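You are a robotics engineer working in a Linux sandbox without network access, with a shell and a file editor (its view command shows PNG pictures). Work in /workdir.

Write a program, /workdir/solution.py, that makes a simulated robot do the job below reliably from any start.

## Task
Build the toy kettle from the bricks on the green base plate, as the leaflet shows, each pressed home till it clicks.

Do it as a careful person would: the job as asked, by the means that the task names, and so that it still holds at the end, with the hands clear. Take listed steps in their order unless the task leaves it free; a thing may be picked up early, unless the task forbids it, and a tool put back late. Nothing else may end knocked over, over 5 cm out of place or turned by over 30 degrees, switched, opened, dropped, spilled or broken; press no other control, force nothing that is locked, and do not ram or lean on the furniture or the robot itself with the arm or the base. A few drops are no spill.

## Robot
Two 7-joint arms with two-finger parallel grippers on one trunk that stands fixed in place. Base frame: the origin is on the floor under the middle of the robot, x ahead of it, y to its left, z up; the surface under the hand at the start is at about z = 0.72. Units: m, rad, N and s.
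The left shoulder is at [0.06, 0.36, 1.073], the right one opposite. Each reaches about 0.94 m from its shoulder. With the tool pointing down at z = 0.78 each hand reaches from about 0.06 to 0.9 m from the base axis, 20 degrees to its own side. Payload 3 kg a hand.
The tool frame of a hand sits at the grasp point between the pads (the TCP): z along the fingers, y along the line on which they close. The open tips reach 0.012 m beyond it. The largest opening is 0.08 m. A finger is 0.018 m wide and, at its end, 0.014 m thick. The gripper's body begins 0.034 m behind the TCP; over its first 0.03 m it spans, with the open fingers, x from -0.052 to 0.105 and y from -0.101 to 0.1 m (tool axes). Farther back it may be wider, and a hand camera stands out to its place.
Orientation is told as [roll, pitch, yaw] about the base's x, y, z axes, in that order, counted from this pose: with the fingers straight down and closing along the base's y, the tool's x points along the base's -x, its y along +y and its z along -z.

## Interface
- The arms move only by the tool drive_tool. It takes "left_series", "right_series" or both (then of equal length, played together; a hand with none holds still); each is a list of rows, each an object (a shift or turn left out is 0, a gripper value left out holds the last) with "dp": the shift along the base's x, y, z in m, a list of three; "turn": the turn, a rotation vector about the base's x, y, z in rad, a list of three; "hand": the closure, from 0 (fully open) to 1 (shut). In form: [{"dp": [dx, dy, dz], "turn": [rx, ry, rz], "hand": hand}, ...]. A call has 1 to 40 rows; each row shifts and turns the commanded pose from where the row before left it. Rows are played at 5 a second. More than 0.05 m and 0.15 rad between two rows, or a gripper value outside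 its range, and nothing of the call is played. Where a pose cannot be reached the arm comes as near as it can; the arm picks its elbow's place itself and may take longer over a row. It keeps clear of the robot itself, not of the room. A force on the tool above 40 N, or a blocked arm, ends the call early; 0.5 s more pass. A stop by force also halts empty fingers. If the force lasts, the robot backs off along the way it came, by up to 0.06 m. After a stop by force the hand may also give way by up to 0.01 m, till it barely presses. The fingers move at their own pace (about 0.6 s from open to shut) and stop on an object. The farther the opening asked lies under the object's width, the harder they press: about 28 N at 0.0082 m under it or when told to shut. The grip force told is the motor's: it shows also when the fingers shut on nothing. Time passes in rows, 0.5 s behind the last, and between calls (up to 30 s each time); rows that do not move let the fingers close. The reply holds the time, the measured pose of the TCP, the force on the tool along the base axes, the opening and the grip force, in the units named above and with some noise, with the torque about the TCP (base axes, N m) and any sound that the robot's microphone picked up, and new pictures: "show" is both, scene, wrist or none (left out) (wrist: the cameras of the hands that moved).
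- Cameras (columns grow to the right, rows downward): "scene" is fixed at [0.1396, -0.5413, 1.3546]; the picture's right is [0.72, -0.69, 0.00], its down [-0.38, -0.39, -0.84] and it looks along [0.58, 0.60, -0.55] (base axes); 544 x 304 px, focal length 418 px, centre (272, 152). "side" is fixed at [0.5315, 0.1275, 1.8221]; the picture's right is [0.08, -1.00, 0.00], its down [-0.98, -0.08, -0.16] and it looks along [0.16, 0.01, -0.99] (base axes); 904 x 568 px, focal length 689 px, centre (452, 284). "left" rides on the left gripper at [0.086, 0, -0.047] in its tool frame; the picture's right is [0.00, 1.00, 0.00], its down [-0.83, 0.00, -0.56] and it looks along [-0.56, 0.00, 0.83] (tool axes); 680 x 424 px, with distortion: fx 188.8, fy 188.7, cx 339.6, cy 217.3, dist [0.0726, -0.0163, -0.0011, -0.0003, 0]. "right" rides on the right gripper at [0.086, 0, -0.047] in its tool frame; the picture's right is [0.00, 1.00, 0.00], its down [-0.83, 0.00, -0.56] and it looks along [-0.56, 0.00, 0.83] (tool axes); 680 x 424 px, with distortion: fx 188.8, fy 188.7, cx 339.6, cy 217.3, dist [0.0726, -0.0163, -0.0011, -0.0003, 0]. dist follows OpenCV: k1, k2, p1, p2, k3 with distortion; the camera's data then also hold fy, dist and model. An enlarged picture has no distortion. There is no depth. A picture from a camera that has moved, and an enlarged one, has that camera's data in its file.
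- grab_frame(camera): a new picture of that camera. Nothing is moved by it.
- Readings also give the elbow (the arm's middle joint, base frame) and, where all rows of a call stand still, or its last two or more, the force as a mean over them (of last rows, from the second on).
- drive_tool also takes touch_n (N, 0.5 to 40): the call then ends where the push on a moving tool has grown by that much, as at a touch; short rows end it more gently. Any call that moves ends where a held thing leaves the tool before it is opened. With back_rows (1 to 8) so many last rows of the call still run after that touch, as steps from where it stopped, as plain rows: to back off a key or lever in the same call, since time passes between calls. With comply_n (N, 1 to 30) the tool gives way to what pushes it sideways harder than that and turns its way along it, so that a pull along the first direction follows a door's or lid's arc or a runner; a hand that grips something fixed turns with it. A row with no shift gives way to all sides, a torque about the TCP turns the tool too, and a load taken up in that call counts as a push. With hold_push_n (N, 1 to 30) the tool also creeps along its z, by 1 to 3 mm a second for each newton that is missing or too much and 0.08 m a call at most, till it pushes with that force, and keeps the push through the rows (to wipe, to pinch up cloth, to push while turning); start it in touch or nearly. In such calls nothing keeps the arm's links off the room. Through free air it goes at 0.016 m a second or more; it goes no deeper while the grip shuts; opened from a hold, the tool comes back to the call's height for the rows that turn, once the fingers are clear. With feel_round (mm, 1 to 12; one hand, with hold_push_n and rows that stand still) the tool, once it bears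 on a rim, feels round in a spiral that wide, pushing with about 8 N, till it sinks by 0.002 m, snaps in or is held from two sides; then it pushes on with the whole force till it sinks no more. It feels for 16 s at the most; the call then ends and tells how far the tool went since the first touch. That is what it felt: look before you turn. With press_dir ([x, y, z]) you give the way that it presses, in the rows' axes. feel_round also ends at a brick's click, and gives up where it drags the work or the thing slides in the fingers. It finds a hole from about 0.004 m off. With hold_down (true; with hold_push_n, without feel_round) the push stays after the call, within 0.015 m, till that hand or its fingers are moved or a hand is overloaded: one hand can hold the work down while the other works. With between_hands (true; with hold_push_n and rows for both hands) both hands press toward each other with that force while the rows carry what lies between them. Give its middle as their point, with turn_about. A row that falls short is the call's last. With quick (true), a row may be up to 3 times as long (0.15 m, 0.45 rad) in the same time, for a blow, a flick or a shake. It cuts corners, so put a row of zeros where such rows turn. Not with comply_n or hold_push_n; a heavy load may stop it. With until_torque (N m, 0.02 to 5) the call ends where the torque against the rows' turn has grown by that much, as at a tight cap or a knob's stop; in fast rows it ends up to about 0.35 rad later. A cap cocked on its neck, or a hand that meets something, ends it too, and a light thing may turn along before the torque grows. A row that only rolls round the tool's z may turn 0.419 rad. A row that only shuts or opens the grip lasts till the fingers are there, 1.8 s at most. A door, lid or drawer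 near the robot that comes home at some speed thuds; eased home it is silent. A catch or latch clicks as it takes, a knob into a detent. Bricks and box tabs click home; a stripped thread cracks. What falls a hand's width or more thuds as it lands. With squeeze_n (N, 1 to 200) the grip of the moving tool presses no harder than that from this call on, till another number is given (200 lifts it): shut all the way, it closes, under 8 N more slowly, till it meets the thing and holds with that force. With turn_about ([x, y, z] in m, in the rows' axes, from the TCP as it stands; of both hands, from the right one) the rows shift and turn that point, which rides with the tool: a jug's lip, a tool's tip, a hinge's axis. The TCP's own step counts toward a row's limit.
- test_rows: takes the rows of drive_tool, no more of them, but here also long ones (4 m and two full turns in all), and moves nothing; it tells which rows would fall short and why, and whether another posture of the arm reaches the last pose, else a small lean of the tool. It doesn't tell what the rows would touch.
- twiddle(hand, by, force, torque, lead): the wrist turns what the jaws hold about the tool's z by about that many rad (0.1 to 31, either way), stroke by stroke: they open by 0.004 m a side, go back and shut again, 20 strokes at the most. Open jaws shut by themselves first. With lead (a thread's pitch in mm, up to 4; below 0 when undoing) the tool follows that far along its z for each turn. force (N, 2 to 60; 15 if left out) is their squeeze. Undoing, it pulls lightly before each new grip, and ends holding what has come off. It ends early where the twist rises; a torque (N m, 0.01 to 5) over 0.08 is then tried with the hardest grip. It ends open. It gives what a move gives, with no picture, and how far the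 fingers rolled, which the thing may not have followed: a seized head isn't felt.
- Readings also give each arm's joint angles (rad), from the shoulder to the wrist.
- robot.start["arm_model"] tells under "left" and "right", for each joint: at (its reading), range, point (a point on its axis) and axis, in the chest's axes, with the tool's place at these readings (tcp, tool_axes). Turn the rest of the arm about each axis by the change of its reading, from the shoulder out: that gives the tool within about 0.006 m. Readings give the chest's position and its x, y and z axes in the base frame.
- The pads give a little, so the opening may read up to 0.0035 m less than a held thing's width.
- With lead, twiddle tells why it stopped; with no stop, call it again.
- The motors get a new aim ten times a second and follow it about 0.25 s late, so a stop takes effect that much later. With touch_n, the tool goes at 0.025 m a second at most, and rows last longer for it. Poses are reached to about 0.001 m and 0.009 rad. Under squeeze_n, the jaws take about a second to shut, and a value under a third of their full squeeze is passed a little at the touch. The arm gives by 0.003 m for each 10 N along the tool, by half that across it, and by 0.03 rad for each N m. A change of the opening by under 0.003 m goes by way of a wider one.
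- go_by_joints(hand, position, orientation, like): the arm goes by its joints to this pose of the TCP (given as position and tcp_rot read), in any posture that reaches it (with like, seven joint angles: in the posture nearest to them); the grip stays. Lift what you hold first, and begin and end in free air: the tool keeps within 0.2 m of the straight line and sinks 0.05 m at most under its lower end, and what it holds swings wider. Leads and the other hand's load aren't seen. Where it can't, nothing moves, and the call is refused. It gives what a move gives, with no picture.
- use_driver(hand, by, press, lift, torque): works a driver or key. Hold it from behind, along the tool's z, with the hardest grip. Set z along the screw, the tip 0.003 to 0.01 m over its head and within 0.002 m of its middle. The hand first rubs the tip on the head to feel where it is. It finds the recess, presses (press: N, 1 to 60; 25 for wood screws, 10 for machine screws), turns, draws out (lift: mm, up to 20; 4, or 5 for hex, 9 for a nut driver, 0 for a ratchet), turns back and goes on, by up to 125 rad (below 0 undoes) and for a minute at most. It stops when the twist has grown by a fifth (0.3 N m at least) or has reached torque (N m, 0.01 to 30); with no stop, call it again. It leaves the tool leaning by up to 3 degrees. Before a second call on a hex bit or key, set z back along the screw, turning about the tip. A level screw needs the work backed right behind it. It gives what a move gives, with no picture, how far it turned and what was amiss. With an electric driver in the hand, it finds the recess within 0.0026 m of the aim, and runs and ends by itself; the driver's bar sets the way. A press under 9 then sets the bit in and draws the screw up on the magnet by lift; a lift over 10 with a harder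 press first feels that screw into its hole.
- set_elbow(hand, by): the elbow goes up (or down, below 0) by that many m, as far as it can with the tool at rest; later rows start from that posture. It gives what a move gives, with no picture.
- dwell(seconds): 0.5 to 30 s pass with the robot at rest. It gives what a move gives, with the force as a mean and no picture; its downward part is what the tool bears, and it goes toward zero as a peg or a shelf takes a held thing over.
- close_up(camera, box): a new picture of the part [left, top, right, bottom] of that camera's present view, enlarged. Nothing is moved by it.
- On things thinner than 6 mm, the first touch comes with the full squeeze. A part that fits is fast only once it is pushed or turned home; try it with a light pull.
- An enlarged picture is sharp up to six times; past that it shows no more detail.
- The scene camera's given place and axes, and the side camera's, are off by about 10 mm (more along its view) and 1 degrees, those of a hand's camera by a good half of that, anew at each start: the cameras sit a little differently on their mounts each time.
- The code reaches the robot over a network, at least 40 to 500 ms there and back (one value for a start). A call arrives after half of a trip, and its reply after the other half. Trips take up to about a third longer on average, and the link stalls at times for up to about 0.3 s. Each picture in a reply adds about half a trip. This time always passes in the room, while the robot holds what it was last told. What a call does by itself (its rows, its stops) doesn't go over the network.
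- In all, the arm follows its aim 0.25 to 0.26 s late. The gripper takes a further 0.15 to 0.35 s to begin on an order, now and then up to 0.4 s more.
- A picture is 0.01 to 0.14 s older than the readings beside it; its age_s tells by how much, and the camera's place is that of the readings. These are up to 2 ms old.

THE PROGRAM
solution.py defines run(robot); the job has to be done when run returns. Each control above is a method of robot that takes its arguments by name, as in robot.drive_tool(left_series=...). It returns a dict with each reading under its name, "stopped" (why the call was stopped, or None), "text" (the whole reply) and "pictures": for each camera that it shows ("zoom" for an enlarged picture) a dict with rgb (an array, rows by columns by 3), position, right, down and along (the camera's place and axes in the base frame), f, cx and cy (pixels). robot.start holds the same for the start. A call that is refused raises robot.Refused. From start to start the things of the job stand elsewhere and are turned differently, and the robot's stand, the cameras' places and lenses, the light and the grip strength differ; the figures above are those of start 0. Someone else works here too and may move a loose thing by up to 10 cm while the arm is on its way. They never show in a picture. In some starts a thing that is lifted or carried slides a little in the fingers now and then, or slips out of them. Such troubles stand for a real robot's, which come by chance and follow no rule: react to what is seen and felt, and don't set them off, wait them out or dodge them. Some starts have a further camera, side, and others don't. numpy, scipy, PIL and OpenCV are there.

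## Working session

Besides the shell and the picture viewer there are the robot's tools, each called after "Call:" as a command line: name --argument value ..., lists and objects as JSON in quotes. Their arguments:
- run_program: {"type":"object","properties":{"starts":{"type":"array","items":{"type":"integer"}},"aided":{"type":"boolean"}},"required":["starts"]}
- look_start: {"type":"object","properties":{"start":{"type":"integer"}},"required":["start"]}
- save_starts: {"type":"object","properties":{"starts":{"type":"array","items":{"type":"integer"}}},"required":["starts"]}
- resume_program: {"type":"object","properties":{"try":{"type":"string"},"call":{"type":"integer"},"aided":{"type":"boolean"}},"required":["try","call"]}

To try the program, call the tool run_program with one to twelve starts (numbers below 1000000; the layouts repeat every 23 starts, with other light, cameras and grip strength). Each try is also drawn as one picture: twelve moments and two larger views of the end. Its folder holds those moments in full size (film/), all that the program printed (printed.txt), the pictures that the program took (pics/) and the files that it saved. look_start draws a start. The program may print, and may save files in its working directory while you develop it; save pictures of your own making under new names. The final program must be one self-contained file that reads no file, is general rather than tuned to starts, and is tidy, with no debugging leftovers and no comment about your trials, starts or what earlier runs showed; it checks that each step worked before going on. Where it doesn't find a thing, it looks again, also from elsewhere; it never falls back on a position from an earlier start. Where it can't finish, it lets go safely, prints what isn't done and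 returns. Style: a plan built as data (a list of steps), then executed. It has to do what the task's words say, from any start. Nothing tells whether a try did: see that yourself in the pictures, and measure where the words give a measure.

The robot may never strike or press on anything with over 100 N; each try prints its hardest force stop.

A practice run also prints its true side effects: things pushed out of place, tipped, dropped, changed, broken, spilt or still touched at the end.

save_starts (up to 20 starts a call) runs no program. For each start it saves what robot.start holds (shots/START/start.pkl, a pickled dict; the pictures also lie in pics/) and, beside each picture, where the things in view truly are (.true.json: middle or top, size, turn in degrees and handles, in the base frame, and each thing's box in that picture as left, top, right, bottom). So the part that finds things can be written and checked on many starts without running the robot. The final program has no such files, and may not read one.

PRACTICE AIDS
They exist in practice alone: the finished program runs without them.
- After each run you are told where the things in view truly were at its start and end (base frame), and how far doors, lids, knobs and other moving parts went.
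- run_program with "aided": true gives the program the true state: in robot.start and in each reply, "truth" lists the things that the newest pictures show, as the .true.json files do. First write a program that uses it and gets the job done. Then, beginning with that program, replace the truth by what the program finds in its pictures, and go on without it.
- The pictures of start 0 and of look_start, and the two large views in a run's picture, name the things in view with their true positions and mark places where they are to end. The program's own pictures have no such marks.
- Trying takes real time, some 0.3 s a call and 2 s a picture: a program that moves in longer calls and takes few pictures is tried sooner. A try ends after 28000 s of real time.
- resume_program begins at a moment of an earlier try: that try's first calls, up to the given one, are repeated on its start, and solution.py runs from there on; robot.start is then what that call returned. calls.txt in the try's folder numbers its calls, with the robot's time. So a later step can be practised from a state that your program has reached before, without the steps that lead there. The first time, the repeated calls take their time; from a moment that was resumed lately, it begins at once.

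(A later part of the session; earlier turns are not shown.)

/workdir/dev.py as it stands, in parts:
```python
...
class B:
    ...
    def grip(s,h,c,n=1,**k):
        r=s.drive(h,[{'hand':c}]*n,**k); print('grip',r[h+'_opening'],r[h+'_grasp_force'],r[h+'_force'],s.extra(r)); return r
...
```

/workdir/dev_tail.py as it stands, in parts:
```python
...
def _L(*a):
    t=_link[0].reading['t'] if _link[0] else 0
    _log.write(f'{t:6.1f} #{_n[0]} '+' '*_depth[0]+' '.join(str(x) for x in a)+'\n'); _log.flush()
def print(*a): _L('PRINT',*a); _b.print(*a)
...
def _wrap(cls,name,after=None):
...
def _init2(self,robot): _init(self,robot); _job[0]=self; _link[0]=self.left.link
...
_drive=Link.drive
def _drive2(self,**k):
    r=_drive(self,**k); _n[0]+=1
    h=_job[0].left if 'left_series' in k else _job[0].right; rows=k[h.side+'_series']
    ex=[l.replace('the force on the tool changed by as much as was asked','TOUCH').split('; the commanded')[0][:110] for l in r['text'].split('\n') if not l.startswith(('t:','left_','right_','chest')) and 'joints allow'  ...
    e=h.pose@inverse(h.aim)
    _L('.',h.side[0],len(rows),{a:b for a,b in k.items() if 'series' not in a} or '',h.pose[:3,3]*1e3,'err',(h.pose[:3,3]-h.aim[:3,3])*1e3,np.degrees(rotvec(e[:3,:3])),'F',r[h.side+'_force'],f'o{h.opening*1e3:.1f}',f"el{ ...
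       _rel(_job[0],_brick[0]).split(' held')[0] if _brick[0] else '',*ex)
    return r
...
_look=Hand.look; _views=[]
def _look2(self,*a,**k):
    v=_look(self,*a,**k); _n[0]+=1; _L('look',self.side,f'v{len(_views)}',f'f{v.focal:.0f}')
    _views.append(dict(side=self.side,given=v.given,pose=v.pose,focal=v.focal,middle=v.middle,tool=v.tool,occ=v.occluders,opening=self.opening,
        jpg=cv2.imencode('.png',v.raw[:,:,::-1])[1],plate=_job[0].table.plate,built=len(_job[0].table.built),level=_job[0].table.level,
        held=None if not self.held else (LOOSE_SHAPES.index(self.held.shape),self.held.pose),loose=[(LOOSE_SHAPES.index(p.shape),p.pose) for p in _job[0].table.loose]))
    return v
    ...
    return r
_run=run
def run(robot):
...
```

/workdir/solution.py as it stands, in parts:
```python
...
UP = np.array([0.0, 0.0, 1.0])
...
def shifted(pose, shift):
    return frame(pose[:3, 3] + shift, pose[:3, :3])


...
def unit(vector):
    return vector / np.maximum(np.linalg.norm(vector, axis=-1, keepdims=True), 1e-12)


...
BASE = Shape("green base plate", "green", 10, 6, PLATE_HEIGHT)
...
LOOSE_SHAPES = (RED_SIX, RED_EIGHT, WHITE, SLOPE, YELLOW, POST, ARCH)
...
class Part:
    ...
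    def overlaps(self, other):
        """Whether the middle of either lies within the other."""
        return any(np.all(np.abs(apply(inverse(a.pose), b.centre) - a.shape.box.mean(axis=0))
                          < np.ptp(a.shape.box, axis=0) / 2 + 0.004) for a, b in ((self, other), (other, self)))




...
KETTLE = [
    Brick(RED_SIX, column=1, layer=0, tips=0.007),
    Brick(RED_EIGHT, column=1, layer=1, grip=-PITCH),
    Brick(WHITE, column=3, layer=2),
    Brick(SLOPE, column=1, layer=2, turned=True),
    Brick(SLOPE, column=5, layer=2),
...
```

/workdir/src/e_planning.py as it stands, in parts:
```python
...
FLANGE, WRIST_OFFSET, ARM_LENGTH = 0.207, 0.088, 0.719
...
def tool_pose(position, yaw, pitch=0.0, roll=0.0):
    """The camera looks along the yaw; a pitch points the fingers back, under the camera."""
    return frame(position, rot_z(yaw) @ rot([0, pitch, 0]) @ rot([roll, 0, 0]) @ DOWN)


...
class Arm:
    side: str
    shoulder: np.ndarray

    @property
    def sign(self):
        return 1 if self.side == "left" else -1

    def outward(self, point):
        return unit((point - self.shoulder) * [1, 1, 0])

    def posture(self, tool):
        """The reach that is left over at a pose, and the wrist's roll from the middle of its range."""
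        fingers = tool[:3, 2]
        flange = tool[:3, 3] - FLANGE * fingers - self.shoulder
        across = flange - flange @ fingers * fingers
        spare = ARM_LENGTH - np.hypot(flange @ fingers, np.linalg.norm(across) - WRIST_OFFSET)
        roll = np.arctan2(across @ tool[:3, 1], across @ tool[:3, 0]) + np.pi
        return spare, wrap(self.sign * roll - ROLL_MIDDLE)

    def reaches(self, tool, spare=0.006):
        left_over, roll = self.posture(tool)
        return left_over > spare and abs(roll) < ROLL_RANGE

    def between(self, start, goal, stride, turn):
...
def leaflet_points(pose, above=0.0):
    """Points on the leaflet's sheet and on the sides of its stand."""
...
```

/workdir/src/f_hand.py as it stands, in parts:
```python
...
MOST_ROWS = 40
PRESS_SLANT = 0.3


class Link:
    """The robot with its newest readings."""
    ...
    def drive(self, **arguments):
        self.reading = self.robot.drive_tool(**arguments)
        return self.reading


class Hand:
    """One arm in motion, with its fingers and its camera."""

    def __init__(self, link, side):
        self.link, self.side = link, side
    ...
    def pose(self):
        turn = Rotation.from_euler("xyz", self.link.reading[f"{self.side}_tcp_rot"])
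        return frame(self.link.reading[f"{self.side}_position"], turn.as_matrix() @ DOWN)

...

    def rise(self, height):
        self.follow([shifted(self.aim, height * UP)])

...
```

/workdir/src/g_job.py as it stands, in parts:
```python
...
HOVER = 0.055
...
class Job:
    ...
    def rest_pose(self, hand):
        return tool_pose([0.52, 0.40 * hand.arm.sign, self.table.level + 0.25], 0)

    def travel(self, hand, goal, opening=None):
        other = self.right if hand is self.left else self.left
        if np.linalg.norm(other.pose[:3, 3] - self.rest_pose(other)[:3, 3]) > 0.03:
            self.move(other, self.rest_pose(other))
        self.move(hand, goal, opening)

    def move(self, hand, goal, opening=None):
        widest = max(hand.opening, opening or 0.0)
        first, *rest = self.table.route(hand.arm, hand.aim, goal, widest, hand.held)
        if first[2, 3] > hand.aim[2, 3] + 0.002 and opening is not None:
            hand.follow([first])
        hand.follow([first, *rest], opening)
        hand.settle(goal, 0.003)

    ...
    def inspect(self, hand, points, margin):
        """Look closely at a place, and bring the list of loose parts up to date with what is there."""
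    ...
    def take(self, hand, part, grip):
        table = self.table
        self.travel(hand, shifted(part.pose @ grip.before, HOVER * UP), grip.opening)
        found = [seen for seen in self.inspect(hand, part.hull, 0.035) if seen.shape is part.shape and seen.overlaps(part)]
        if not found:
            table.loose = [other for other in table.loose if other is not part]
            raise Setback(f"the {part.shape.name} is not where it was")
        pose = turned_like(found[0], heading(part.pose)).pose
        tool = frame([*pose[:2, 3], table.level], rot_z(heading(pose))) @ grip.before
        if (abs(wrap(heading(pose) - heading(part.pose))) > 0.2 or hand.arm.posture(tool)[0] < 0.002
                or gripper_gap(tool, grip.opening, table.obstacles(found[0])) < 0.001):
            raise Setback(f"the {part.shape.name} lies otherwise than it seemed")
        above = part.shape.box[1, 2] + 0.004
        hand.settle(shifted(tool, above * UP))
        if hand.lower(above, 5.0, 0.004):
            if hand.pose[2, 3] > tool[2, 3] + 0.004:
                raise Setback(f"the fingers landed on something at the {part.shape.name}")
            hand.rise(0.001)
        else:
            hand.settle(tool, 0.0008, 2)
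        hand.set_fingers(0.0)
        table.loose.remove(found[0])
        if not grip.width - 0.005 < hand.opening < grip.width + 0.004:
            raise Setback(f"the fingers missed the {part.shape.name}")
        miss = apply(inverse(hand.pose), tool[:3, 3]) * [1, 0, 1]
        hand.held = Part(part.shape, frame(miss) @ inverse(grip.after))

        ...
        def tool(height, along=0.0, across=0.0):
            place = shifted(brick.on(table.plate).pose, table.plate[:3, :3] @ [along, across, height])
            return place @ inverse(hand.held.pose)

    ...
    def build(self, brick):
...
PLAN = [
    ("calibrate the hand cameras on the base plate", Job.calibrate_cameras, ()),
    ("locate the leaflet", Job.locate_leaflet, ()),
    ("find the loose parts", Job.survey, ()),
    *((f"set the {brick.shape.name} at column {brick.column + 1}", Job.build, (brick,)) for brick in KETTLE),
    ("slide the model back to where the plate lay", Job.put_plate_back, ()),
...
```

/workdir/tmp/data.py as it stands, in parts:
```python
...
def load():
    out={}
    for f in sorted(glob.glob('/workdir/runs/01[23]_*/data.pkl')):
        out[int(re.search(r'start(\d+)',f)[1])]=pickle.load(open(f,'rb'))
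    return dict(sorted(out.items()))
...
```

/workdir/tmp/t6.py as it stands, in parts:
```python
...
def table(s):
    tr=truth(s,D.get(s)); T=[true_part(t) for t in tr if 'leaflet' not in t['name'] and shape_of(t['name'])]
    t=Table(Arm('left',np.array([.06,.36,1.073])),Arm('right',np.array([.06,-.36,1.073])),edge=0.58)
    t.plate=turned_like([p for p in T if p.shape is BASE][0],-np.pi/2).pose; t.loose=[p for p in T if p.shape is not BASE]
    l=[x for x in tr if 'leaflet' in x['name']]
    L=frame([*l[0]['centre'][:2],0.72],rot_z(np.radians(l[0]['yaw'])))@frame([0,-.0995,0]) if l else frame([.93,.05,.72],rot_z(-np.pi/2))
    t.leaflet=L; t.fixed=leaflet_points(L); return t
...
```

Call:
run_program --starts '[0]' --aided true

```text
start 0: the program crashed; ended at 72 s after 22 calls; force stops 0; side effects: none; picture: runs/016_start0/film.png
truly, at the start (base frame, m): green base plate middle [0.742, 0.093, 0.725], turned -98.0 degrees; red two-by-six brick middle [0.798, -0.287, 0.732], turned -96.0 degrees; red two-by-eight brick middle [0.769, 0.264, 0.732], turned -79.0 degrees; white two-by-two brick middle [0.856, -0.145, 0.732], turned 112.0 degrees; red two-by-two sloped brick middle [0.778, 0.471, 0.732], turned -94.0 degrees; red two-by-two sloped brick middle [0.855, 0.261, 0.732], turned 124.0 degrees; red two-by-two sloped brick middle [0.848, 0.336, 0.732], turned -83.0 degrees; yellow two-by-two building plate middle [0.792, -0.166, 0.725], turned -67.0 degrees; blue one-by-two brick middle [0.633, 0.334, 0.732], turned 84.0 degrees; blue one-by-two brick middle [0.614, 0.421, 0.732], turned 73.0 degrees; blue two-by-four arch brick middle [0.763, -0.081, 0.732], turned -54.0 degrees; yellow two-by-two building plate middle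 [0.679, 0.292, 0.725], turned 86.0 degrees
truly, at the end (base frame, m): green base plate middle [0.742, 0.093, 0.725], turned -98.0 degrees; red two-by-six brick middle [0.798, -0.287, 0.732], turned -96.0 degrees; red two-by-eight brick middle [0.769, 0.264, 0.732], turned -79.0 degrees; white two-by-two brick middle [0.856, -0.145, 0.732], turned 112.0 degrees; red two-by-two sloped brick middle [0.778, 0.471, 0.732], turned -94.0 degrees; red two-by-two sloped brick middle [0.855, 0.261, 0.732], turned 124.0 degrees; red two-by-two sloped brick middle [0.848, 0.336, 0.732], turned -83.0 degrees; yellow two-by-two building plate middle [0.792, -0.166, 0.725], turned -67.0 degrees; blue one-by-two brick middle [0.633, 0.334, 0.732], turned 84.0 degrees; blue one-by-two brick middle [0.614, 0.421, 0.732], turned 73.0 degrees; blue two-by-four arch brick middle [0.763, -0.081, 0.732], turned -54.0 degrees; yellow two-by-two building plate middle [0.679, 0.292, 0.725], turned 86.0 degrees
.3  0.85] el [0.315 0.358 1.279] q [-0.04  0.63  0.14  1.76 -0.12  0.76 -1.4 ]
go -180 t13.2 [0.72 0.3  0.85] el [0.316 0.405 1.271] q [-0.3   0.68  0.44  1.75 -0.39  0.79 -2.82]
go -90 t17.2 [0.72 0.3  0.85] el [0.314 0.363 1.279] q [-0.06  0.63  0.16  1.76 -0.14  0.76 -1.39]
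go 0 t21.2 [0.72 0.3  0.85] el [0.311 0.317 1.279] q [ 0.23  0.63 -0.15  1.76  0.13  0.76  0.02]
go 90 t25.2 [0.72 0.3  0.85] el [0.306 0.274 1.273] q [ 0.47  0.68 -0.42  1.75  0.37  0.79  1.44]
down t26.7 [0.72 0.3  0.85] el [0.299 0.231 1.257] q [ 0.68  0.77 -0.68  1.73  0.61  0.86  1.3 ]
go 0 t30.7 [0.72  0.301 0.85 ] el [0.307 0.279 1.273] q [ 0.45  0.67 -0.4   1.75  0.35  0.79 -0.12]
go -90 t34.7 [0.72  0.3   0.849] el [0.308 0.319 1.28 ] q [ 0.21  0.63 -0.13  1.77  0.11  0.75 -1.55]
joints t36.4 [0.72 0.3  0.85] el [0.301 0.255 1.266] q [ 0.57  0.71 -0.54  1.75  0.48  0.82 -1.77]
go -90 t37.8 [0.72  0.299 0.849] el [0.302 0.256 1.265] q [ 0.57  0.72 -0.54  1.74  0.48  0.82 -1.77]
dwell t43.7 [0.72  0.299 0.85 ] el [0.302 0.256 1.265] q [ 0.57  0.72 -0.54  1.74  0.48  0.82 -1.77]
go -180 t47.8 [0.72 0.3  0.85] el [0.307 0.301 1.279] q [ 0.31  0.64 -0.25  1.76  0.21  0.76 -3.18]
go 0 t54.5 [0.72 0.3  0.85] el [0.294 0.214 1.244] q [ 0.77  0.83 -0.79  1.72  0.73  0.91 -0.34]
go -90 t59.1 [0.72  0.1   0.849] el [0.318 0.252 1.245] q [ 0.4   0.76 -0.04  1.53  0.04  0.86 -1.22]
go -90 t62.2 [0.62 0.42 0.85] el [0.256 0.366 1.331] q [ 0.01  0.39 -0.12  2.17  0.09  0.58 -1.74]
go -90 t64.3 [0.751 0.419 0.851] el [0.329 0.363 1.258] q [ 0.02  0.71 -0.12  1.61  0.11  0.82 -1.72]
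go -90 t67.3 [0.721 0.099 0.85 ] el [0.315 0.252 1.246] q [ 0.42  0.76 -0.05  1.52  0.05  0.86 -1.22]
down t69.3 [0.721 0.099 0.849] el [0.349 0.35  1.217] q [-0.15  0.91  0.68  1.49 -0.64  0.98 -0.86]
Traceback (most recent call last):
  File "solution.py", line 1128, in run
    go([.62,.42,.85],-90);go([.75,.42,.85],-90);go([.72,.10,.85],-90)
    ~~^^^^^^^^^^^^^^^^^^^
  File "solution.py", line 1115, in go
    h.follow([tool_pose(p,np.radians(yaw),np.radians(pitch))]); show(f'go {yaw}')
    ~~~~~~~~^^^^^^^^^^^^^^^^^^^^^^^^^^^^^^^^^^^^^^^^^^^^^^^^^^
  File "solution.py", line 1042, in follow
    raise Setback("the hand met something on its way")
<run_path>.Setback: the hand met something on its way
```

```bash
cd /workdir && head -5 runs/016_start0/printed.txt; tail -3 runs/016_start0/calls.txt
```

```text
start t0.0 [0.453 0.272 0.966] el [0.049 0.351 1.398] q [ 0.09 -0.28  0.13  2.67  0.05  0.74  0.18]
go 0 t2.8 [0.72 0.3  0.85] el [0.312 0.347 1.281] q [ 0.03  0.63  0.06  1.76 -0.05  0.75  0.13]
go -90 t6.8 [0.72 0.3  0.85] el [0.314 0.39  1.276] q [-0.22  0.66  0.35  1.76 -0.3   0.78 -1.29]
up t8.2 [0.72 0.3  0.85] el [0.315 0.358 1.279] q [-0.04  0.63  0.14  1.76 -0.12  0.76 -1.4 ] left hand out of reach, approached as far as the arm can: row 1
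go -90 t9.2 [0.72 0.3  0.85] el [0.315 0.358 1.279] q [-0.04  0.63  0.14  1.76 -0.12  0.76 -1.4 ]
20 67.3 s drive_tool
21 69.3 s set_elbow
22 72.3 s drive_tool
```

```bash
cd /workdir && python - <<'E'
import re
p='src/e_planning.py'; s=open(p).read()
s=s.replace('''    def reaches(self, tool, spare=0.006):''','''    def elbow_lean(self, tool, elbow):
        """How far the elbow would lean away from the trunk with the wrist's roll in the middle."""
        line = unit(tool[:3, 3] - FLANGE * tool[:3, 2] - self.shoulder)
        left = unit(np.cross(UP, line))
        lean = np.arctan2(self.sign * (elbow - self.shoulder) @ left, (elbow - self.shoulder) @ np.cross(line, left))
        return lean + 0.11 * self.posture(tool)[1]

    def reaches(self, tool, spare=0.006):''')
open(p,'w').write(s)

p='src/f_hand.py'; s=open(p).read()
s=s.replace('''PRESS_SLANT = 0.3
''','''PRESS_SLANT = 0.3
ELBOW_LEAN, ELBOW_PLAY = -0.3, 0.17
ELBOW_SWING = np.array([-1.2, 0.0, 1.6, 0.0, -1.4, 0.0, 0.9])
''')
s=s.replace('''        return self.reading


class Hand''','''        return self.reading

    def go_by_joints(self, **arguments):
        self.reading = self.robot.go_by_joints(**arguments)


class Hand''')
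s=s.replace('''    def rise(self, height):''','''    @property
    def elbow_error(self):
        return self.arm.elbow_lean(self.pose, np.array(self.link.reading[f"{self.side}_elbow"])) - ELBOW_LEAN

    def tuck_elbow(self):
        """Swing the elbow a little towards the trunk, so that it stays clear of the room."""
        reading, side = self.link.reading, self.side
        like = reading[f"{side}_joint angles"] - self.arm.sign * self.elbow_error * ELBOW_SWING
        self.link.go_by_joints(hand=side, position=list(reading[f"{side}_position"]),
                               orientation=list(reading[f"{side}_tcp_rot"]), like=like.tolist())
        self.aim = self.pose

    def rise(self, height):''')
open(p,'w').write(s)

p='src/g_job.py'; s=open(p).read()
s=s.replace("tool_pose([0.52, 0.40 * hand.arm.sign","tool_pose([0.50, 0.34 * hand.arm.sign")
s=s.replace('''        self.move(hand, goal, opening)

''','''        if abs(hand.elbow_error) > ELBOW_PLAY and not hand.held and hand.pose[0, 3] > 0.6:
            hand.rise(max(self.table.level + 0.19 - hand.aim[2, 3], 0.0))
            hand.tuck_elbow()
        self.move(hand, goal, opening)

''',1)
s=s.replace('''        self.travel(hand, shifted(part.pose @ grip.before, HOVER * UP), grip.opening)
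        found = [seen for seen in self.inspect(hand, part.hull, 0.035) if seen.shape is part.shape and seen.overlaps(part)]
''','''        self.travel(hand, shifted(part.pose @ grip.before, HOVER * UP), grip.opening)
        found = [seen for seen in self.inspect(hand, part.hull, 0.035) if seen.shape is part.shape and seen.overlaps(part)]
''')
open(p,'w').write(s)

p='dev_tail.py'; s=open(p).read()
s=s.replace("r=_drive(self,**k); _n[0]+=1","r=_drive(self,**k)").replace("v=_look(self,*a,**k); _n[0]+=1;","v=_look(self,*a,**k);")
s=s.replace('''f"el{np.array(r[h.side+'_elbow'])} q{np.array(r[h.side+'_joint angles'])}",''','''f"el{r[h.side+'_elbow'][1]:.2f}/{h.elbow_error:.2f}",''')
s=s.replace("and 'joints allow' not in l","and 'joints allow' not in l and 'stops so far' not in l")
s=s.replace("jpg=cv2.imencode('.png',v.raw[:,:,::-1])[1]","jpg=cv2.imencode('.jpg',v.raw[:,:,::-1],[cv2.IMWRITE_JPEG_QUALITY,97,cv2.IMWRITE_JPEG_SAMPLING_FACTOR,cv2.IMWRITE_JPEG_SAMPLING_FACTOR_444])[1]")
s=s[:s.index('_run=run')]+'''_wrap(Hand,'tuck_elbow',lambda h:f'{h.elbow_error:.2f}')
class _Proxy:
    def __init__(s,r): s._r=r; s.start=r.start; s.Refused=r.Refused
    def __getattr__(s,name):
        def f(**k):
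            r=getattr(s._r,name)(**k); _n[0]+=1; return r
        return f
def _enc(x):
    if isinstance(x,Part): return ('Part',_enc(x.shape),x.pose,x.quality)
    if isinstance(x,Shape): return ('Shape',((BASE,)+LOOSE_SHAPES).index(x))
    if isinstance(x,Brick): return ('Brick',KETTLE.index(x))
    if isinstance(x,list): return [_enc(y) for y in x]
    return x
def _dec(x):
    if isinstance(x,tuple) and x and isinstance(x[0],str):
        if x[0]=='Part': return Part(_dec(x[1]),x[2],x[3])
        if x[0]=='Shape': return ((BASE,)+LOOSE_SHAPES)[x[1]]
        if x[0]=='Brick': return KETTLE[x[1]]
    if isinstance(x,list): return [_dec(y) for y in x]
    return x
_states={}; _step=[0]
def _snap(job):
    keep=lambda o:{k:_enc(v) for k,v in vars(o).items() if not isinstance(v,(Link,Arm,Hand,Table,tuple)) and k not in('lens','fixed')}
    _states[_n[0]]=dict(step=_step[0],job=keep(job),table=keep(job.table),left=keep(job.left),right=keep(job.right),
        lens={h.side:{**h.lens,'rgb':h.lens['rgb'].shape} for h in job.hands})
    _L('SNAP',_n[0],'step',_step[0])
_take=Job.take
def _take2(self,*a,**k):
    _snap(self); return _take(self,*a,**k)
Job.take=_take2
def _stepper(i,f):
    def g(job,*a):
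        _step[0]=i; _snap(job); return f(job,*a)
    return g
for _i,_p in enumerate(PLAN): PLAN[_i]=(_p[0],_stepper(_i,_p[1]),_p[2])
_RESUME=None
#RESUME
_run=run
def run(robot):
    t0=_time.time(); robot=_Proxy(robot)
    if _RESUME:
        import base64
        n,st=_pickle.loads(base64.b64decode(_RESUME)); _n[0]=n
        robot.start={**robot.start,'pictures':{k:{**v,'rgb':np.zeros(v['rgb'],np.uint8)} for k,v in st['lens'].items()}}
        del PLAN[:st['step']]
        def _init3(self,robot):
            _init2(self,robot)
            for o,k in ((self,'job'),(self.table,'table'),(self.left,'left'),(self.right,'right')):
                for a,b in st[k].items(): setattr(o,a,_dec(b))
            if self.table.leaflet is not None: self.table.fixed=leaflet_points(self.table.leaflet)
        Job.__init__=_init3
    try: _run(robot)
    except Exception: _L(_tb.format_exc()); _b.print(_tb.format_exc()[-900:])
    finally:
        _L('END real',round(_time.time()-t0),'cpu',round(_time.process_time())); _pickle.dump(_views,open('views.pkl','wb')); _pickle.dump(_states,open('states.pkl','wb'))
'''
open(p,'w').write(s)
E
cat > build.sh <<'E'
#!/bin/bash
# ./build.sh [final | RUN CALL]
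cd /workdir; cat src/*.py > solution.py
[ "$1" = final ] || cat dev_tail.py >> solution.py
if [ -n "$2" ]; then python - "$1" "$2" <<'P'
import sys,glob,pickle,base64
d=glob.glob(f'runs/{sys.argv[1]}*')[0]; n=int(sys.argv[2]); st=pickle.load(open(d+'/states.pkl','rb'))[n]
s=open('solution.py').read().replace('#RESUME','_RESUME=%r'%base64.b64encode(pickle.dumps((n,st))).decode())
open('solution.py','w').write(s); print(d,n,'step',st['step'])
P
fi
python -c "import ast;ast.parse(open('/workdir/solution.py').read())"
E
./build.sh; python - <<'E'
exec(open('/workdir/tmp/vis.py').read())
a=Arm('left',np.array([.06,.36,1.073]))
for p,y,e in [([.72,.3,.85],0,[.312,.347,1.281]),([.72,.3,.85],-90,[.314,.39,1.276]),([.72,.3,.85],-90,[.315,.358,1.279]),([.72,.3,.85],-180,[.316,.405,1.271]),([.72,.3,.85],90,[.306,.274,1.273]),([.72,.3,.85],-90,[.301,.255,1.266]),([.72,.1,.85],-90,[.318,.252,1.245]),([.62,.42,.85],-90,[.256,.366,1.331])]:
    print(y,a.elbow_lean(tool_pose(p,np.radians(y)),np.array(e)))
E
python tmp/t6.py 0 1 2 3 4 5 6 7
```

```text
0 0.14244235235825603
-90 0.1713824698643548
-90 0.02272198858455854
-180 0.07251181997680872
90 -0.029244174518589294
-90 -0.47055754884401524
-90 -0.078315761366876
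-90 -0.15468749914057653
0 1s R:barch R:yy-two R:ry-six L:rlopedc1.0 R:wy-twoc1.0 ...........
1 1s R:ry-six R:yy-two R:wy-two R:barchc3.9 L:rlopedc5.0 ...........
2 1s L:barch R:wy-two R:ry-sixc3.3 L:rlopedc2.7 L:rlopedc7.6 drag52 ...........
3 2s R:ry-six R:barch L:rloped R:wy-twoc1.0 L:rlopedc2.7 L:rlopedc3.7 drag68 ...........
4 1s R:ry-six L:by-twoc0.3 R:wy-two R:barchc3.0 L:rlopedc3.7 L:rlopedc5.3 ...........
5 1s R:ry-six R:wy-twoc0.9 L:rlopedc1.0 L:rlopedc6.7 drag68 ...........
6 2s L:by-two L:rlopedc0.9 R:wy-two R:ry-six L:rlopedc3.0 L:rlopedc4.3 drag72 ...........
7 1s R:barch R:ry-six R:wy-twoc1.0 L:rlopedc0.9 ...........
```

Call:
run_program --starts '[0]'

```text
start 0: the program ran to its end; ended at 99 s after 50 calls; force stops 0; side effects: none; picture: runs/017_start0/film.png
truly, at the start (base frame, m): green base plate middle [0.742, 0.093, 0.725], turned -98.0 degrees; red two-by-six brick middle [0.798, -0.287, 0.732], turned -96.0 degrees; red two-by-eight brick middle [0.769, 0.264, 0.732], turned -79.0 degrees; white two-by-two brick middle [0.856, -0.145, 0.732], turned 112.0 degrees; red two-by-two sloped brick middle [0.778, 0.471, 0.732], turned -94.0 degrees; red two-by-two sloped brick middle [0.855, 0.261, 0.732], turned 124.0 degrees; red two-by-two sloped brick middle [0.848, 0.336, 0.732], turned -83.0 degrees; yellow two-by-two building plate middle [0.792, -0.166, 0.725], turned -67.0 degrees; blue one-by-two brick middle [0.633, 0.334, 0.732], turned 84.0 degrees; blue one-by-two brick middle [0.614, 0.421, 0.732], turned 73.0 degrees; blue two-by-four arch brick middle [0.763, -0.081, 0.732], turned -54.0 degrees; yellow two-by-two building plate middle [0.679, 0.292, 0.725], turned 86.0 degrees
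truly, at the end (base frame, m): green base plate middle [0.742, 0.093, 0.725], turned -98.0 degrees; red two-by-six brick middle [0.798, -0.287, 0.732], turned -96.0 degrees; red two-by-eight brick middle [0.769, 0.264, 0.732], turned -79.0 degrees; white two-by-two brick middle [0.856, -0.145, 0.732], turned 112.0 degrees; red two-by-two sloped brick middle [0.778, 0.471, 0.732], turned -94.0 degrees; red two-by-two sloped brick middle [0.855, 0.261, 0.732], turned 124.0 degrees; red two-by-two sloped brick middle [0.848, 0.336, 0.732], turned -83.0 degrees; yellow two-by-two building plate middle [0.792, -0.166, 0.725], turned -67.0 degrees; blue one-by-two brick middle [0.633, 0.334, 0.732], turned 84.0 degrees; blue one-by-two brick middle [0.614, 0.421, 0.732], turned 73.0 degrees; blue two-by-four arch brick middle [0.763, -0.081, 0.732], turned -54.0 degrees; yellow two-by-two building plate middle [0.679, 0.292, 0.725], turned 86.0 degrees
Setback while trying to find the loose parts: the hand met something on its way
Setback while trying to find the loose parts: the hand met something on its way
Not done: find the loose parts; set the red two-by-six brick at column 2; set the red two-by-eight brick at column 2; set the white two-by-two brick at column 4; set the red sloped brick at column 2; set the red sloped brick at column 6; set the yellow two-by-two plate at column 4; set the red sloped brick at column 8; set the blue one-by-two brick at column 3; set the blue one-by-two brick at column 6; set the yellow two-by-two plate at column 9; set the blue arch brick at column 3; slide the model back to where the plate lay; take the hands away
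```

```bash
cd /workdir && cut -c1-260 runs/017_start0/log.txt | grep -v "look\|inspect"
```

```text
   0.0 #0 SNAP 0 step 0
   0.0 #0 calibrate_cameras
   0.0 #0  sight_plate
   2.6 #1   . r 9  [ 500.4 -340.   970.3] err [0.4 0.  0.3] [0. 0. 0.] F [-0.4, 0.3, 0.0] o79.7 el-0.36/0.41 
   5.1 #2   . l 8  [679.2 300.3 970. ] err [-0.8  0.3  0. ] [0. 0. 0.] F [-0.4, -0.4, 0.5] o80.0 el0.35/0.43 
   8.4 #4   . l 7  [500.1 340.7 968.9] err [ 0.1  0.7 -1.1] [0. 0. 0.] F [-0.1, 0.7, 0.0] o80.0 el0.36/0.38 
  11.3 #5   . r 10  [ 680.1 -120.7  971. ] err [ 0.1 -0.7  1. ] [0. 0. 0.] F [-0.1, -0.2, 0.4] o79.7 el-0.29/0.45 
  11.3 #6   -> <green base pla [743.53  93.76 717.58] 81.9 q0.77> 
  15.2 #7  . r 10  [ 500.2 -339.8  970.1] err [0.2 0.2 0.1] [0. 0. 0.] F [1.0, -0.1, -0.2] o79.7 el-0.36/0.41 
  18.3 #8  . l 11  [696.9  77.3 876.5] err [-0.48  0.38  0.02] [-0.04  0.11 -0.  ] F [0.1, -0.3, 0.4] o80.0 el0.27/0.56 
  20.8 #10  . l 3  [696.6  77.7 910.2] err [-0.78  0.78  0.2 ] [-0.15  0.07 -0.  ] F [0.0, 0.4, 0.9] o80.0 el0.27/0.56 
  20.8 #10  tuck_elbow
  23.3 #11   ->  -0.05
  26.9 #12  . l 14  [705.5 107.9 883.5] err [-0.36  1.29 -0.67] [-0.   -0.    0.01] F [0.0, 1.0, 0.0] o80.0 el0.20/-0.06 
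  31.3 #14  . l 13  [743.9 144.  876.7] err [0.41 1.11 0.22] [-0.17  0.   -0.07] F [-0.3, 0.2, 0.0] o80.0 el0.24/-0.01 
  35.1 #16  . l 9  [778.6 128.9 876.1] err [ 0.36  0.37 -0.38] [ 0.2   0.04 -0.05] F [-0.3, 0.2, -0.2] o80.0 el0.25/-0.01 
  40.1 #18  . l 15  [763.6 191.3 849.2] err [ 0.32  0.72 -0.62] [ 0.02  0.24 -0.07] F [-0.4, -0.5, 0.4] o80.0 el0.29/0.05 
  45.3 #20  . l 17  [498.6 342.3 968.2] err [-1.4  2.3 -1.8] [-0.   -0.23 -0.29] F [0.4, 0.1, 0.1] o80.0 el0.40/0.51 
  46.6 #21  . l 2  [500.  339.9 970.7] err [ 0.  -0.1  0.7] [ 0.   -0.11  0.23] F [0.8, 0.9, 0.0] o80.0 el0.40/0.51 
  50.2 #22  . r 14  [700.6  59.7 875.8] err [-1.1   0.31 -0.64] [-0.02 -0.24 -0.12] F [-0.1, 0.2, 0.0] o79.7 el-0.21/0.53 
  52.6 #24  . r 3  [701.1  59.1 909.5] err [-0.6  -0.29 -0.5 ] [-0.02 -0.24 -0.12] F [0.0, -0.1, 0.5] o79.7 el-0.21/0.54 
  52.6 #24  tuck_elbow
  54.9 #25   ->  1.22
  57.9 #26  . r 11  [717.6  24.3 876.3] err [ 0.   -0.82 -0.14] [ 0.02 -0.11 -0.02] F [0.4, -0.5, 0.0] o79.7 el-0.30/1.20 
  57.9 #27 SNAP 27 step 1
  57.9 #27 locate_leaflet
  60.5 #28  . r 3  [717.2  24.5 910. ] err [-0.4  -0.62  0.33] [ 0.02 -0.11 -0.02] F [0.0, -0.4, 0.7] o79.7 el-0.30/1.19 
  60.5 #28  tuck_elbow
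  62.4 #29   ->  1.71
  67.4 #30  . r 21  [679.6 -57.5 959.6] err [-0.4  -0.69 -0.07] [-0.05 -0.08 -0.2 ] F [-0.2, 0.1, -0.5] o79.7 el-0.48/1.80 
  71.0 #32  . r 11  [ 498.9 -340.9  968.6] err [-1.1  -0.9  -1.07] [ 0.11 -0.11 -0.17] F [0.2, -0.5, -0.2] o79.7 el-0.67/1.82 
  73.5 #33  . l 8  [680.4 242.6 959.6] err [ 0.4  -0.59 -0.07] [-0.35  0.32  0.09] F [0.0, -0.3, 0.5] o80.0 el0.29/0.27 
  75.5 #35  . l 1  [680.4 242.9 959.6] err [ 0.4  -0.29 -0.07] [-0.35  0.32  0.09] F [-0.1, 0.5, 0.6] o80.0 el0.29/0.27 
  75.5 #35  tuck_elbow
  77.3 #36   ->  0.05
  79.5 #37  . l 7  [679.1 300.3 970.3] err [-0.9   0.3   0.63] [ 0.    0.23 -0.29] F [0.4, 0.2, 0.4] o80.0 el0.25/-0.01 
  79.5 #38 SNAP 38 step 2
  81.1 #39 . l 1  [679.1 300.3 970.3] err [-0.9   0.3   0.63] [ 0.    0.23 -0.29] F [0.9, -0.1, 0.2] o80.0 el0.25/-0.01 
  81.1 #41  -> [<red two-by-eig [769.06 263.38 719.62] 100.6 q0.82>] 
  81.1 #42  -> [<red sloped bri [777.78 471.13 719.64] -94.2 q0.81>] 
  81.1 #43  -> [<blue one-by-tw [613.66 420.5  719.66] 163.5 q0.87>] 
  81.1 #44  -> [<red sloped bri [848.03 335.87 719.66] -83.1 q0.70> <red sloped bri [854.98 260.95 719.66] 123.4 q0.65>] 
  81.1 #45  -> [<yellow two-by- [678.52 291.97 719.66] 86.1 q0.91>] 
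  81.1 #46  -> [<blue one-by-tw [632.81 333.68 719.65] -5.7 q0.83>] 
  91.5 #47 . l 7  [500.1 339.1 969. ] err [ 0.1  -0.9  -0.67] [-0.  -0.4 -0.4] F [-0.7, -0.1, -0.1] o80.0 el0.44/0.65  the left forearm leant on something, up to 33 N stopped in row 7 (left hand): the arm was blocked (forearm on something outside)
  91.5 #47 PRINT Setback while trying to find the loose parts: the hand met something on its way
  91.5 #47 recover
  91.5 #47 SNAP 47 step 2
  93.8 #48 . l 7  [679.4 299.8 969.8] err [-0.6  -0.2   0.13] [-0.06 -0.11 -0.  ] F [0.4, -0.3, 0.7] o80.0 el0.25/0.00 
  98.4 #50 . l 7  [499.3 337.7 968.5] err [-0.7  -2.3  -1.17] [ 0.23 -0.63  0.  ] F [0.2, 0.5, 0.3] o80.0 el0.44/0.64  the left forearm leant on something, up to 37 N stopped in row 7 (left hand): the arm was blocked (forearm on something outside)
  98.4 #50 PRINT Setback while trying to find the loose parts: the hand met something on its way
  98.4 #50 recover
  98.4 #50 PRINT Not done: find the loose parts; set the red two-by-six brick at column 2; set the red two-by-eight brick at column 2; set the white two-by-two brick at column 4; set the red sloped brick at column 2; set the red sloped brick at column 6; set t
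  98.4 #50 END real 80 cpu 12
```

```bash
cd /workdir && python - <<'E'
p='src/f_hand.py'; s=open(p).read()
s=s.replace("- self.arm.sign * self.elbow_error * ELBOW_SWING","- self.elbow_error * ELBOW_SWING")
s=s.replace('''    def tuck_elbow(self):''','''    @property
    def reaching_out(self):
        """Whether the upper arm leans forward enough for the elbow's lean to be well defined."""
        return self.link.reading[f"{self.side}_joint angles"][1] > 0.3

    def tuck_elbow(self):''')
open(p,'w').write(s)
p='src/g_job.py'; s=open(p).read()
s=s.replace("tool_pose([0.50, 0.34 * hand.arm.sign, self.table.level + 0.25], 0)","tool_pose([0.66, 0.39 * hand.arm.sign, self.table.level + 0.22], 0)")
s=s.replace("and hand.pose[0, 3] > 0.6:","and hand.reaching_out:")
s=s.replace("level + 0.19 - hand.aim","level + 0.16 - hand.aim")
open(p,'w').write(s)
E
./build.sh
```

```text
(no output)
```

Call:
run_program --starts '[0]'

```text
start 0: the program ran to its end; ended at 334 s after 177 calls; force stops 0; side effects: none; picture: runs/018_start0/film.png
truly, at the start (base frame, m): green base plate middle [0.742, 0.093, 0.725], turned -98.0 degrees; red two-by-six brick middle [0.798, -0.287, 0.732], turned -96.0 degrees; red two-by-eight brick middle [0.769, 0.264, 0.732], turned -79.0 degrees; white two-by-two brick middle [0.856, -0.145, 0.732], turned 112.0 degrees; red two-by-two sloped brick middle [0.778, 0.471, 0.732], turned -94.0 degrees; red two-by-two sloped brick middle [0.855, 0.261, 0.732], turned 124.0 degrees; red two-by-two sloped brick middle [0.848, 0.336, 0.732], turned -83.0 degrees; yellow two-by-two building plate middle [0.792, -0.166, 0.725], turned -67.0 degrees; blue one-by-two brick middle [0.633, 0.334, 0.732], turned 84.0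 degrees; blue one-by-two brick middle [0.614, 0.421, 0.732], turned 73.0 degrees; blue two-by-four arch brick middle [0.763, -0.081, 0.732], turned -54.0 degrees; yellow two-by-two building plate middle [0.679, 0.292, 0.725], turned 86.0 degrees
truly, at the end (base frame, m): green base plate middle [0.74, 0.093, 0.725], turned -99.0 degrees; red two-by-six brick middle [0.742, 0.109, 0.738], turned -99.0 degrees; red two-by-eight brick middle [0.769, 0.264, 0.732], turned -79.0 degrees; white two-by-two brick middle [0.628, -0.075, 0.732], turned 112.0 degrees; red two-by-two sloped brick middle [0.778, 0.471, 0.732], turned -94.0 degrees; red two-by-two sloped brick middle [0.796, 0.39, 0.732], turned 135.0 degrees; red two-by-two sloped brick middle [0.724, 0.376, 0.732], turned -90.0 degrees; yellow two-by-two building plate middle [0.652, -0.135, 0.725], turned -68.0 degrees; blue one-by-two brick middle [0.633, 0.334, 0.732], turned 84.0 degrees; blue one-by-two brick middle [0.614, 0.421, 0.732], turned 73.0 degrees; blue two-by-four arch brick middle [0.704, -0.074, 0.732], turned -68.0 degrees; yellow two-by-two building plate middle [0.679, 0.292, 0.725], turned 86.0 degrees; toy kettle leaflet middle [1.057, 0.054, 0.853], turned -99.0 degrees
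Setback while trying to set the red two-by-six brick at column 2: the red two-by-six brick is not where it was
Setback while trying to set the red two-by-six brick at column 2: the red two-by-six brick did not click
Not done: set the red two-by-six brick at column 2; set the red two-by-eight brick at column 2; set the white two-by-two brick at column 4; set the red sloped brick at column 2; set the red sloped brick at column 6; set the yellow two-by-two plate at column 4; set the red sloped brick at column 8; set the blue one-by-two brick at column 3; set the blue one-by-two brick at column 6; set the yellow two-by-two plate at column 9; set the blue arch brick at column 3; slide the model back to where the plate lay; take the hands away
```

```bash
cd /workdir && grep -n "SNAP\|PRINT\|tuck" runs/018_start0/log.txt | cut -c1-120; tail -n 52 runs/018_start0/log.txt | cut -c1-260
```

```text
1:   0.0 #0 SNAP 0 step 0
9:   9.1 #5   tuck_elbow
16:  18.5 #10  tuck_elbow
33:  54.2 #26 SNAP 26 step 1
39:  64.8 #30  tuck_elbow
45:  71.7 #35 SNAP 35 step 2
111: 106.9 #64 SNAP 64 step 3
113: 106.9 #64  SNAP 64 step 3
135: 132.9 #77  SNAP 77 step 3
155: 155.4 #88  SNAP 88 step 3
161: 160.1 #90 PRINT Setback while trying to set the red two-by-six brick at column 2: the red two-by-six brick is not w
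165: 164.0 #92 SNAP 92 step 3
176: 175.9 #99  SNAP 99 step 3
198: 203.5 #112  SNAP 112 step 3
218: 224.7 #123  SNAP 123 step 3
241: 254.7 #137  SNAP 137 step 3
261: 279.8 #148  SNAP 148 step 3
306: 329.8 #175 PRINT Setback while trying to set the red two-by-six brick at column 2: the red two-by-six brick did not
310: 333.7 #177 PRINT Not done: set the red two-by-six brick at column 2; set the red two-by-eight brick at column 2; se
 279.8 #148    -> [<red two-by-six [629.17  76.1  719.93] 91.7 q0.90>] 
 279.8 #148  SNAP 148 step 3
 279.8 #148  take left <red two-by-six [629.17  76.1  719.93] 91.7 q0.90> <grip c0.0 [ 0.   0.  19.4] sw[ 0. -0.  0.] y180 o42>
 284.9 #149   . r 17  [ 659. -391.  941.] err [-1.   -1.    0.98] [ 0.29 -0.12 -0.17] F [-0.6, 0.4, -0.1] o42.1 el-0.32/0.19 
 288.9 #150   . l 15  [627.6  77.6 793. ] err [-1.57  1.5  -1.33] [ 0.12 -0.23 -0.25] F [0.1, 0.1, -0.8] o41.1 el0.20/0.06 
 288.9 #150   inspect left .. 0.0350
 288.9 #151    look left v56 f368
 288.9 #151    -> [<red two-by-six [628.89  76.28 719.83] 91.7 q0.87>] 
 291.2 #152   . l 3  [628.5  77.  766.7] err [-0.39  0.72 -0.12] [ 0.12 -0.11 -0.14] F [-0.8, 0.8, -0.7] o41.1 el0.20/0.06 
 293.6 #153   . l 7 {'touch_n': 5.0} [629.8  76.3 740.1] err [0.91 0.02 0.68] [ 0.   -0.11 -0.14] F [-0.3, -1.3, -0.1] o41.1 el0.19/0.04 
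 294.8 #154   . l 2  [628.2  76.  739.2] err [-0.69 -0.28 -0.22] [ 0.01 -0.23 -0.14] F [-0.2, 0.4, 1.7] o41.1 el0.19/0.04 
 296.4 #155   . l 2  [628.5  76.4 739.2] err [-0.39  0.12 -0.22] [-0.23  0.11  0.15] F [0.5, 0.1, 0.3] o30.7 el0.19/0.04 
 296.4 #155  seat <red two-by-six c1>
 299.6 #156   . l 12  [744.  109.3 765.7] err [-0.41  0.26 -0.1 ] [0.  0.  0.2] F [0.5, 0.5, 0.2] o30.7 el0.22/0.03 rel [-0.2  -0.45 20.1 ] rot [0.  0.  0.2]
 301.1 #157   . l 2  [744.1 109.  755.5] err [-0.31 -0.04 -0.3 ] [0.02 0.11 0.2 ] F [-0.5, -0.8, 0.1] o30.7 el0.22/0.01 rel [ 0.08 -0.34  9.9 ] rot [-0.11 -0.    0.2 ]
 301.1 #157   measure_both <red two-by-six c1>
 301.1 #158    look left v57 f334
 301.1 #158    fit red two-by q0.92 [-0.18  0.16  0.34]
 301.1 #158    measure_model  [<red two-by-six [743.88 108.92 736.75] -98.1 q0.92>]
 301.1 #158     fit green base q0.86 [-0.07  0.27  0.11]
 301.1 #158     -> True [742.02  93.34 720.02] -98.2
 301.1 #158    ->  rel [ 0.21 -0.41 10.24] rot [-0.09  0.49  0.11] held [-0.   -0.2  18.84] [-0.03  0.49  0.01]
 302.9 #159   . l 2  [745.3 109.8 750.8] err [0.77 0.49 0.34] [-0.21 -0.11 -0.4 ] F [0.0, -0.4, -0.1] o30.7 el0.22/0.01 rel [-0.53  0.74  5.54] rot [ 0.14 -0.2  -0.4 ]
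 304.1 #160   . l 2  [744.5 108.9 750.8] err [-0.03 -0.41  0.34] [0.13 0.24 0.11] F [0.6, 0.6, 0.2] o30.7 el0.22/-0.01 rel [ 0.38 -0.06  5.54] rot [-0.26  0.09  0.11]
 305.3 #161   . l 2  [744.3 109.1 750.7] err [-0.23 -0.21  0.24] [-0.21 -0.11  0.11] F [0.0, -0.1, 0.0] o30.7 el0.22/0.02 rel [ 0.31 -0.15  5.44] rot [ 0.14 -0.19  0.11]
 306.5 #162   . l 2  [744.3 109.1 750.7] err [-0.23 -0.21  0.24] [-0.21 -0.11  0.11] F [0.6, -0.4, -0.9] o30.7 el0.22/0.02 rel [ 0.31 -0.15  5.44] rot [ 0.14 -0.19  0.11]
 307.8 #163   . l 2  [744.3 109.3 749.4] err [-0.23 -0.01 -1.06] [ 0.48 -0.1   0.11] F [0.1, -1.1, -0.5] o30.7 el0.22/0.01 rel [-0.12 -0.22  4.14] rot [0.03 0.49 0.11]
 309.1 #164   . l 2  [745.  109.7 751.1] err [0.47 0.39 0.64] [ 0.13  0.24 -0.4 ] F [0.3, -0.3, 0.1] o30.7 el0.22/-0.01 rel [-0.48  0.32  5.84] rot [-0.26  0.09 -0.4 ]
 310.6 #165   . l 8 {'touch_n': 3.0} [744.9 109.5 749.7] err [0.37 0.19 7.24] [ 0.13  0.24 -0.4 ] F [-0.8, 0.4, -0.4] o30.7 el0.22/0.00 rel [-0.27  0.25  4.44] rot [-0.26  0.09 -0.4 ] stopped in row 4 (left hand): TOUCH
 313.6 #166   . l 15 {'touch_n': 18.0} [743.9 108.9 748.6] err [ 4.88 -2.75 19.76] [-0.07 -0.45  0.  ] F [1.0, 0.3, 0.5] o30.6 el0.22/-0.00 rel [ 0.47 -0.5   3.34] rot [ 0.2   0.09 -0.4 ] stopped in row 11 (left hand): TOUCH
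 313.6 #166   -> False 
 315.3 #167  . l 2  [744.3 109.4 748.1] err [ 0.4  0.5 -0.5] [-0.47  0.36 -0.  ] F [0.6, -0.6, 0.0] o41.9 el0.23/0.03 
 317.0 #168  . l 4  [743.7 109.6 804.1] err [-0.2  0.7  0.5] [-0.1   0.48 -0.  ] F [0.1, -0.8, -0.4] o41.9 el0.23/0.06 
 317.0 #169  look left v58 f432
 317.0 #169  measure_model 
 317.0 #169   -> True [741.46  92.5  720.02] -98.5
 317.0 #169  press_home <red two-by-six c1>
 319.0 #170   . l 3  [744.3 108.6 771.9] err [ 0.46  0.28 -0.32] [-0.11  0.02 -0.  ] F [0.3, -0.2, -0.8] o41.9 el0.22/0.01 
 321.2 #171   . l 2  [744.3 108.6 772.1] err [ 0.46  0.28 -0.12] [-0.13 -0.1   0.  ] F [-0.6, -0.1, 1.1] o0.0 el0.23/0.04 
 323.1 #172   . l 6 {'touch_n': 3.0} [745.1 108.1 765.3] err [ 1.26 -0.22  5.08] [-0.11  0.02 -0.  ] F [0.0, -0.6, 0.7] o0.0 el0.23/0.04  stopped in row 5 (left hand): TOUCH
 328.1 #173   . l 25 {'touch_n': 38.0} [744.4 108.5 762.6] err [ 9.2  -3.24 32.44] [ 0.09 -1.29  0.01] F [0.3, -0.5, 2.5] o0.0 el0.23/0.06  stopped in row 21 (left hand): TOUCH
 329.8 #174   . l 4  [744.9 109.  817.6] err [0.5 0.5 0. ] [-0.06  0.01 -0.  ] F [0.5, 0.0, -0.3] o0.0 el0.23/0.05 
 329.8 #174   -> False 
 329.8 #175  look left v59 f454
 329.8 #175  measure_model 
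 329.8 #175   -> True [739.45  92.93 720.02] -98.5
 329.8 #175 PRINT Setback while trying to set the red two-by-six brick at column 2: the red two-by-six brick did not click
 329.8 #175 recover
 332.1 #176  . l 2  [745.  109.  817.3] err [ 0.6  0.5 -0.3] [-0.06  0.01 -0.  ] F [0.4, -0.8, -1.1] o10.2 el0.24/0.09 
 333.7 #177  . l 4  [744.2 109.1 871.9] err [-0.2  0.6 -0.7] [-0.06  0.01 -0.  ] F [-0.1, 0.1, 0.4] o10.2 el0.24/0.07 
 333.7 #177 PRINT Not done: set the red two-by-six brick at column 2; set the red two-by-eight brick at column 2; set the white two-by-two brick at column 4; set the red sloped brick at column 2; set the red sloped brick at column 6; set the yellow two-by-two 
 333.7 #177 END real 321 cpu 33
```

```bash
cd /workdir && grep -rh "click" runs/00*/printed.txt runs/01[01]*/printed.txt | cut -c1-330 | head -12; cat dev.py | head -60; sed -n 165,177p runs/018_start0/calls.txt
```

```text
import numpy as np, cv2, pickle, time
from scipy.spatial.transform import Rotation as Ro
_log=open('log.txt','w')
def print(*a):
    _log.write(' '.join(str(x) for x in a)+'\n'); _log.flush()
R0=np.diag([-1.,1,-1])
def rot(v): return Ro.from_rotvec(v).as_matrix()
def rz(a): return rot([0,0,a])
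def ry(a): return rot([0,a,0])
def rx(a): return rot([a,0,0])
D=np.radians
class B:
    def __init__(s,robot):
        s.r=robot; s.last=robot.start; s.cmd={h:s.pose(h) for h in ('left','right')}
    def pose(s,h):
        return np.array(s.last[h+'_position']), Ro.from_euler('xyz',s.last[h+'_tcp_rot']).as_matrix()@R0
    def rows(s,h,p,R=None,v=0.04,w=0.14,hand=None,turn=None):
        p0,Ra=s.cmd[h]
        if turn is None: turn=np.zeros(3) if R is None else Ro.from_matrix(R@Ra.T).as_rotvec()
        turn=np.array(turn,float)
        dp=np.array(p)-p0
        n=max(1,int(np.ceil(max(np.linalg.norm(dp)/v,np.linalg.norm(turn)/w))))
        row={'dp':(dp/n).tolist(),'turn':(turn/n).tolist()}
        if hand is not None: row['hand']=hand
        return [dict(row) for _ in range(n)]
    def drive(s,h,rows,**k):
        s.last=s.r.drive_tool(**{h+'_series':rows},**k)
        p,R=s.cmd[h]
        for r in rows: p=p+r.get('dp',[0,0,0]); R=rot(r.get('turn',[0,0,0]))@R
        s.cmd[h]=s.pose(h) if s.last['stopped'] or 'hold_push_n' in k else (p,R)
        return s.last
    def rep(s,n,h):
        r=s.last; print(n,r['t'],s.pose(h)[0],r[h+'_tcp_rot'],r[h+'_force'],r[h+'_ft_torque'],[x[:70] for x in s.extra(r)])
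    def see(s):
        s.truth=s.r.grab_frame(camera='side')['truth']; return s.truth
    def go(s,h,p,R=None,v=0.04,hand=None,turn=None,**k):
        r=s.drive(h,s.rows(h,p,R,v,hand=hand,turn=turn),**k)
        q,Q=s.pose(h)
        print('go',h,np.round(p,4),'err mm',np.round((q-p)*1e3,1),'rot',None if R is None else np.round(Ro.from_matrix(Q@R.T).as_rotvec(),3),'F',r[h+'_force'],s.extra(r))
        return r
    def grip(s,h,c,n=1,**k):
        r=s.drive(h,[{'hand':c}]*n,**k); print('grip',r[h+'_opening'],r[h+'_grasp_force'],r[h+'_force'],s.extra(r)); return r
    def extra(s,r):
        return [l for l in r['text'].split('\n') if not l.startswith(('t:','left_','right_','chest')) and 'joints allow' not in l]
    def zoom(s,cam,box,name):
        p=s.r.close_up(camera=cam,box=[int(b) for b in box])['pictures']['zoom']
        cv2.imwrite(name+'.png',p['rgb'][:,:,::-1]); s.keep(name,p); return p
    def frame(s,cam,name):
        r=s.r.grab_frame(camera=cam); p=r['pictures'][cam]; s.truth=r.get('truth')
        cv2.imwrite(name+'.png',p['rgb'][:,:,::-1]); s.keep(name,p); return p
    def keep(s,name,p):
        pickle.dump(dict(pic=p,last={k:v for k,v in s.last.items() if k!='pictures'},truth=getattr(s,'truth',None)),open(name+'.pkl','wb'))
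def proj(p,X):
    d=np.array(X)-p['position']; z=d@p['along']
    return np.array([p['cx']+p['f']*(d@p['right'])/z,p['cy']+p['f']*(d@p['down'])/z])

def T(tr,name,i=0): return [t for t in tr if name in t['name']][i]
def look(b,h,X,half,name):
    p,R=b.pose(h)
    c=R.T@(np.array(X)-p)-[0.086,0,-0.047]
165 310.6 s drive_tool
166 313.6 s drive_tool
167 315.3 s drive_tool
168 317.0 s drive_tool
169 317.3 s close_up
170 319.0 s drive_tool
171 321.2 s drive_tool
172 323.1 s drive_tool
173 328.1 s drive_tool
174 329.8 s drive_tool
175 330.1 s close_up
176 332.1 s drive_tool
177 333.7 s drive_tool
```

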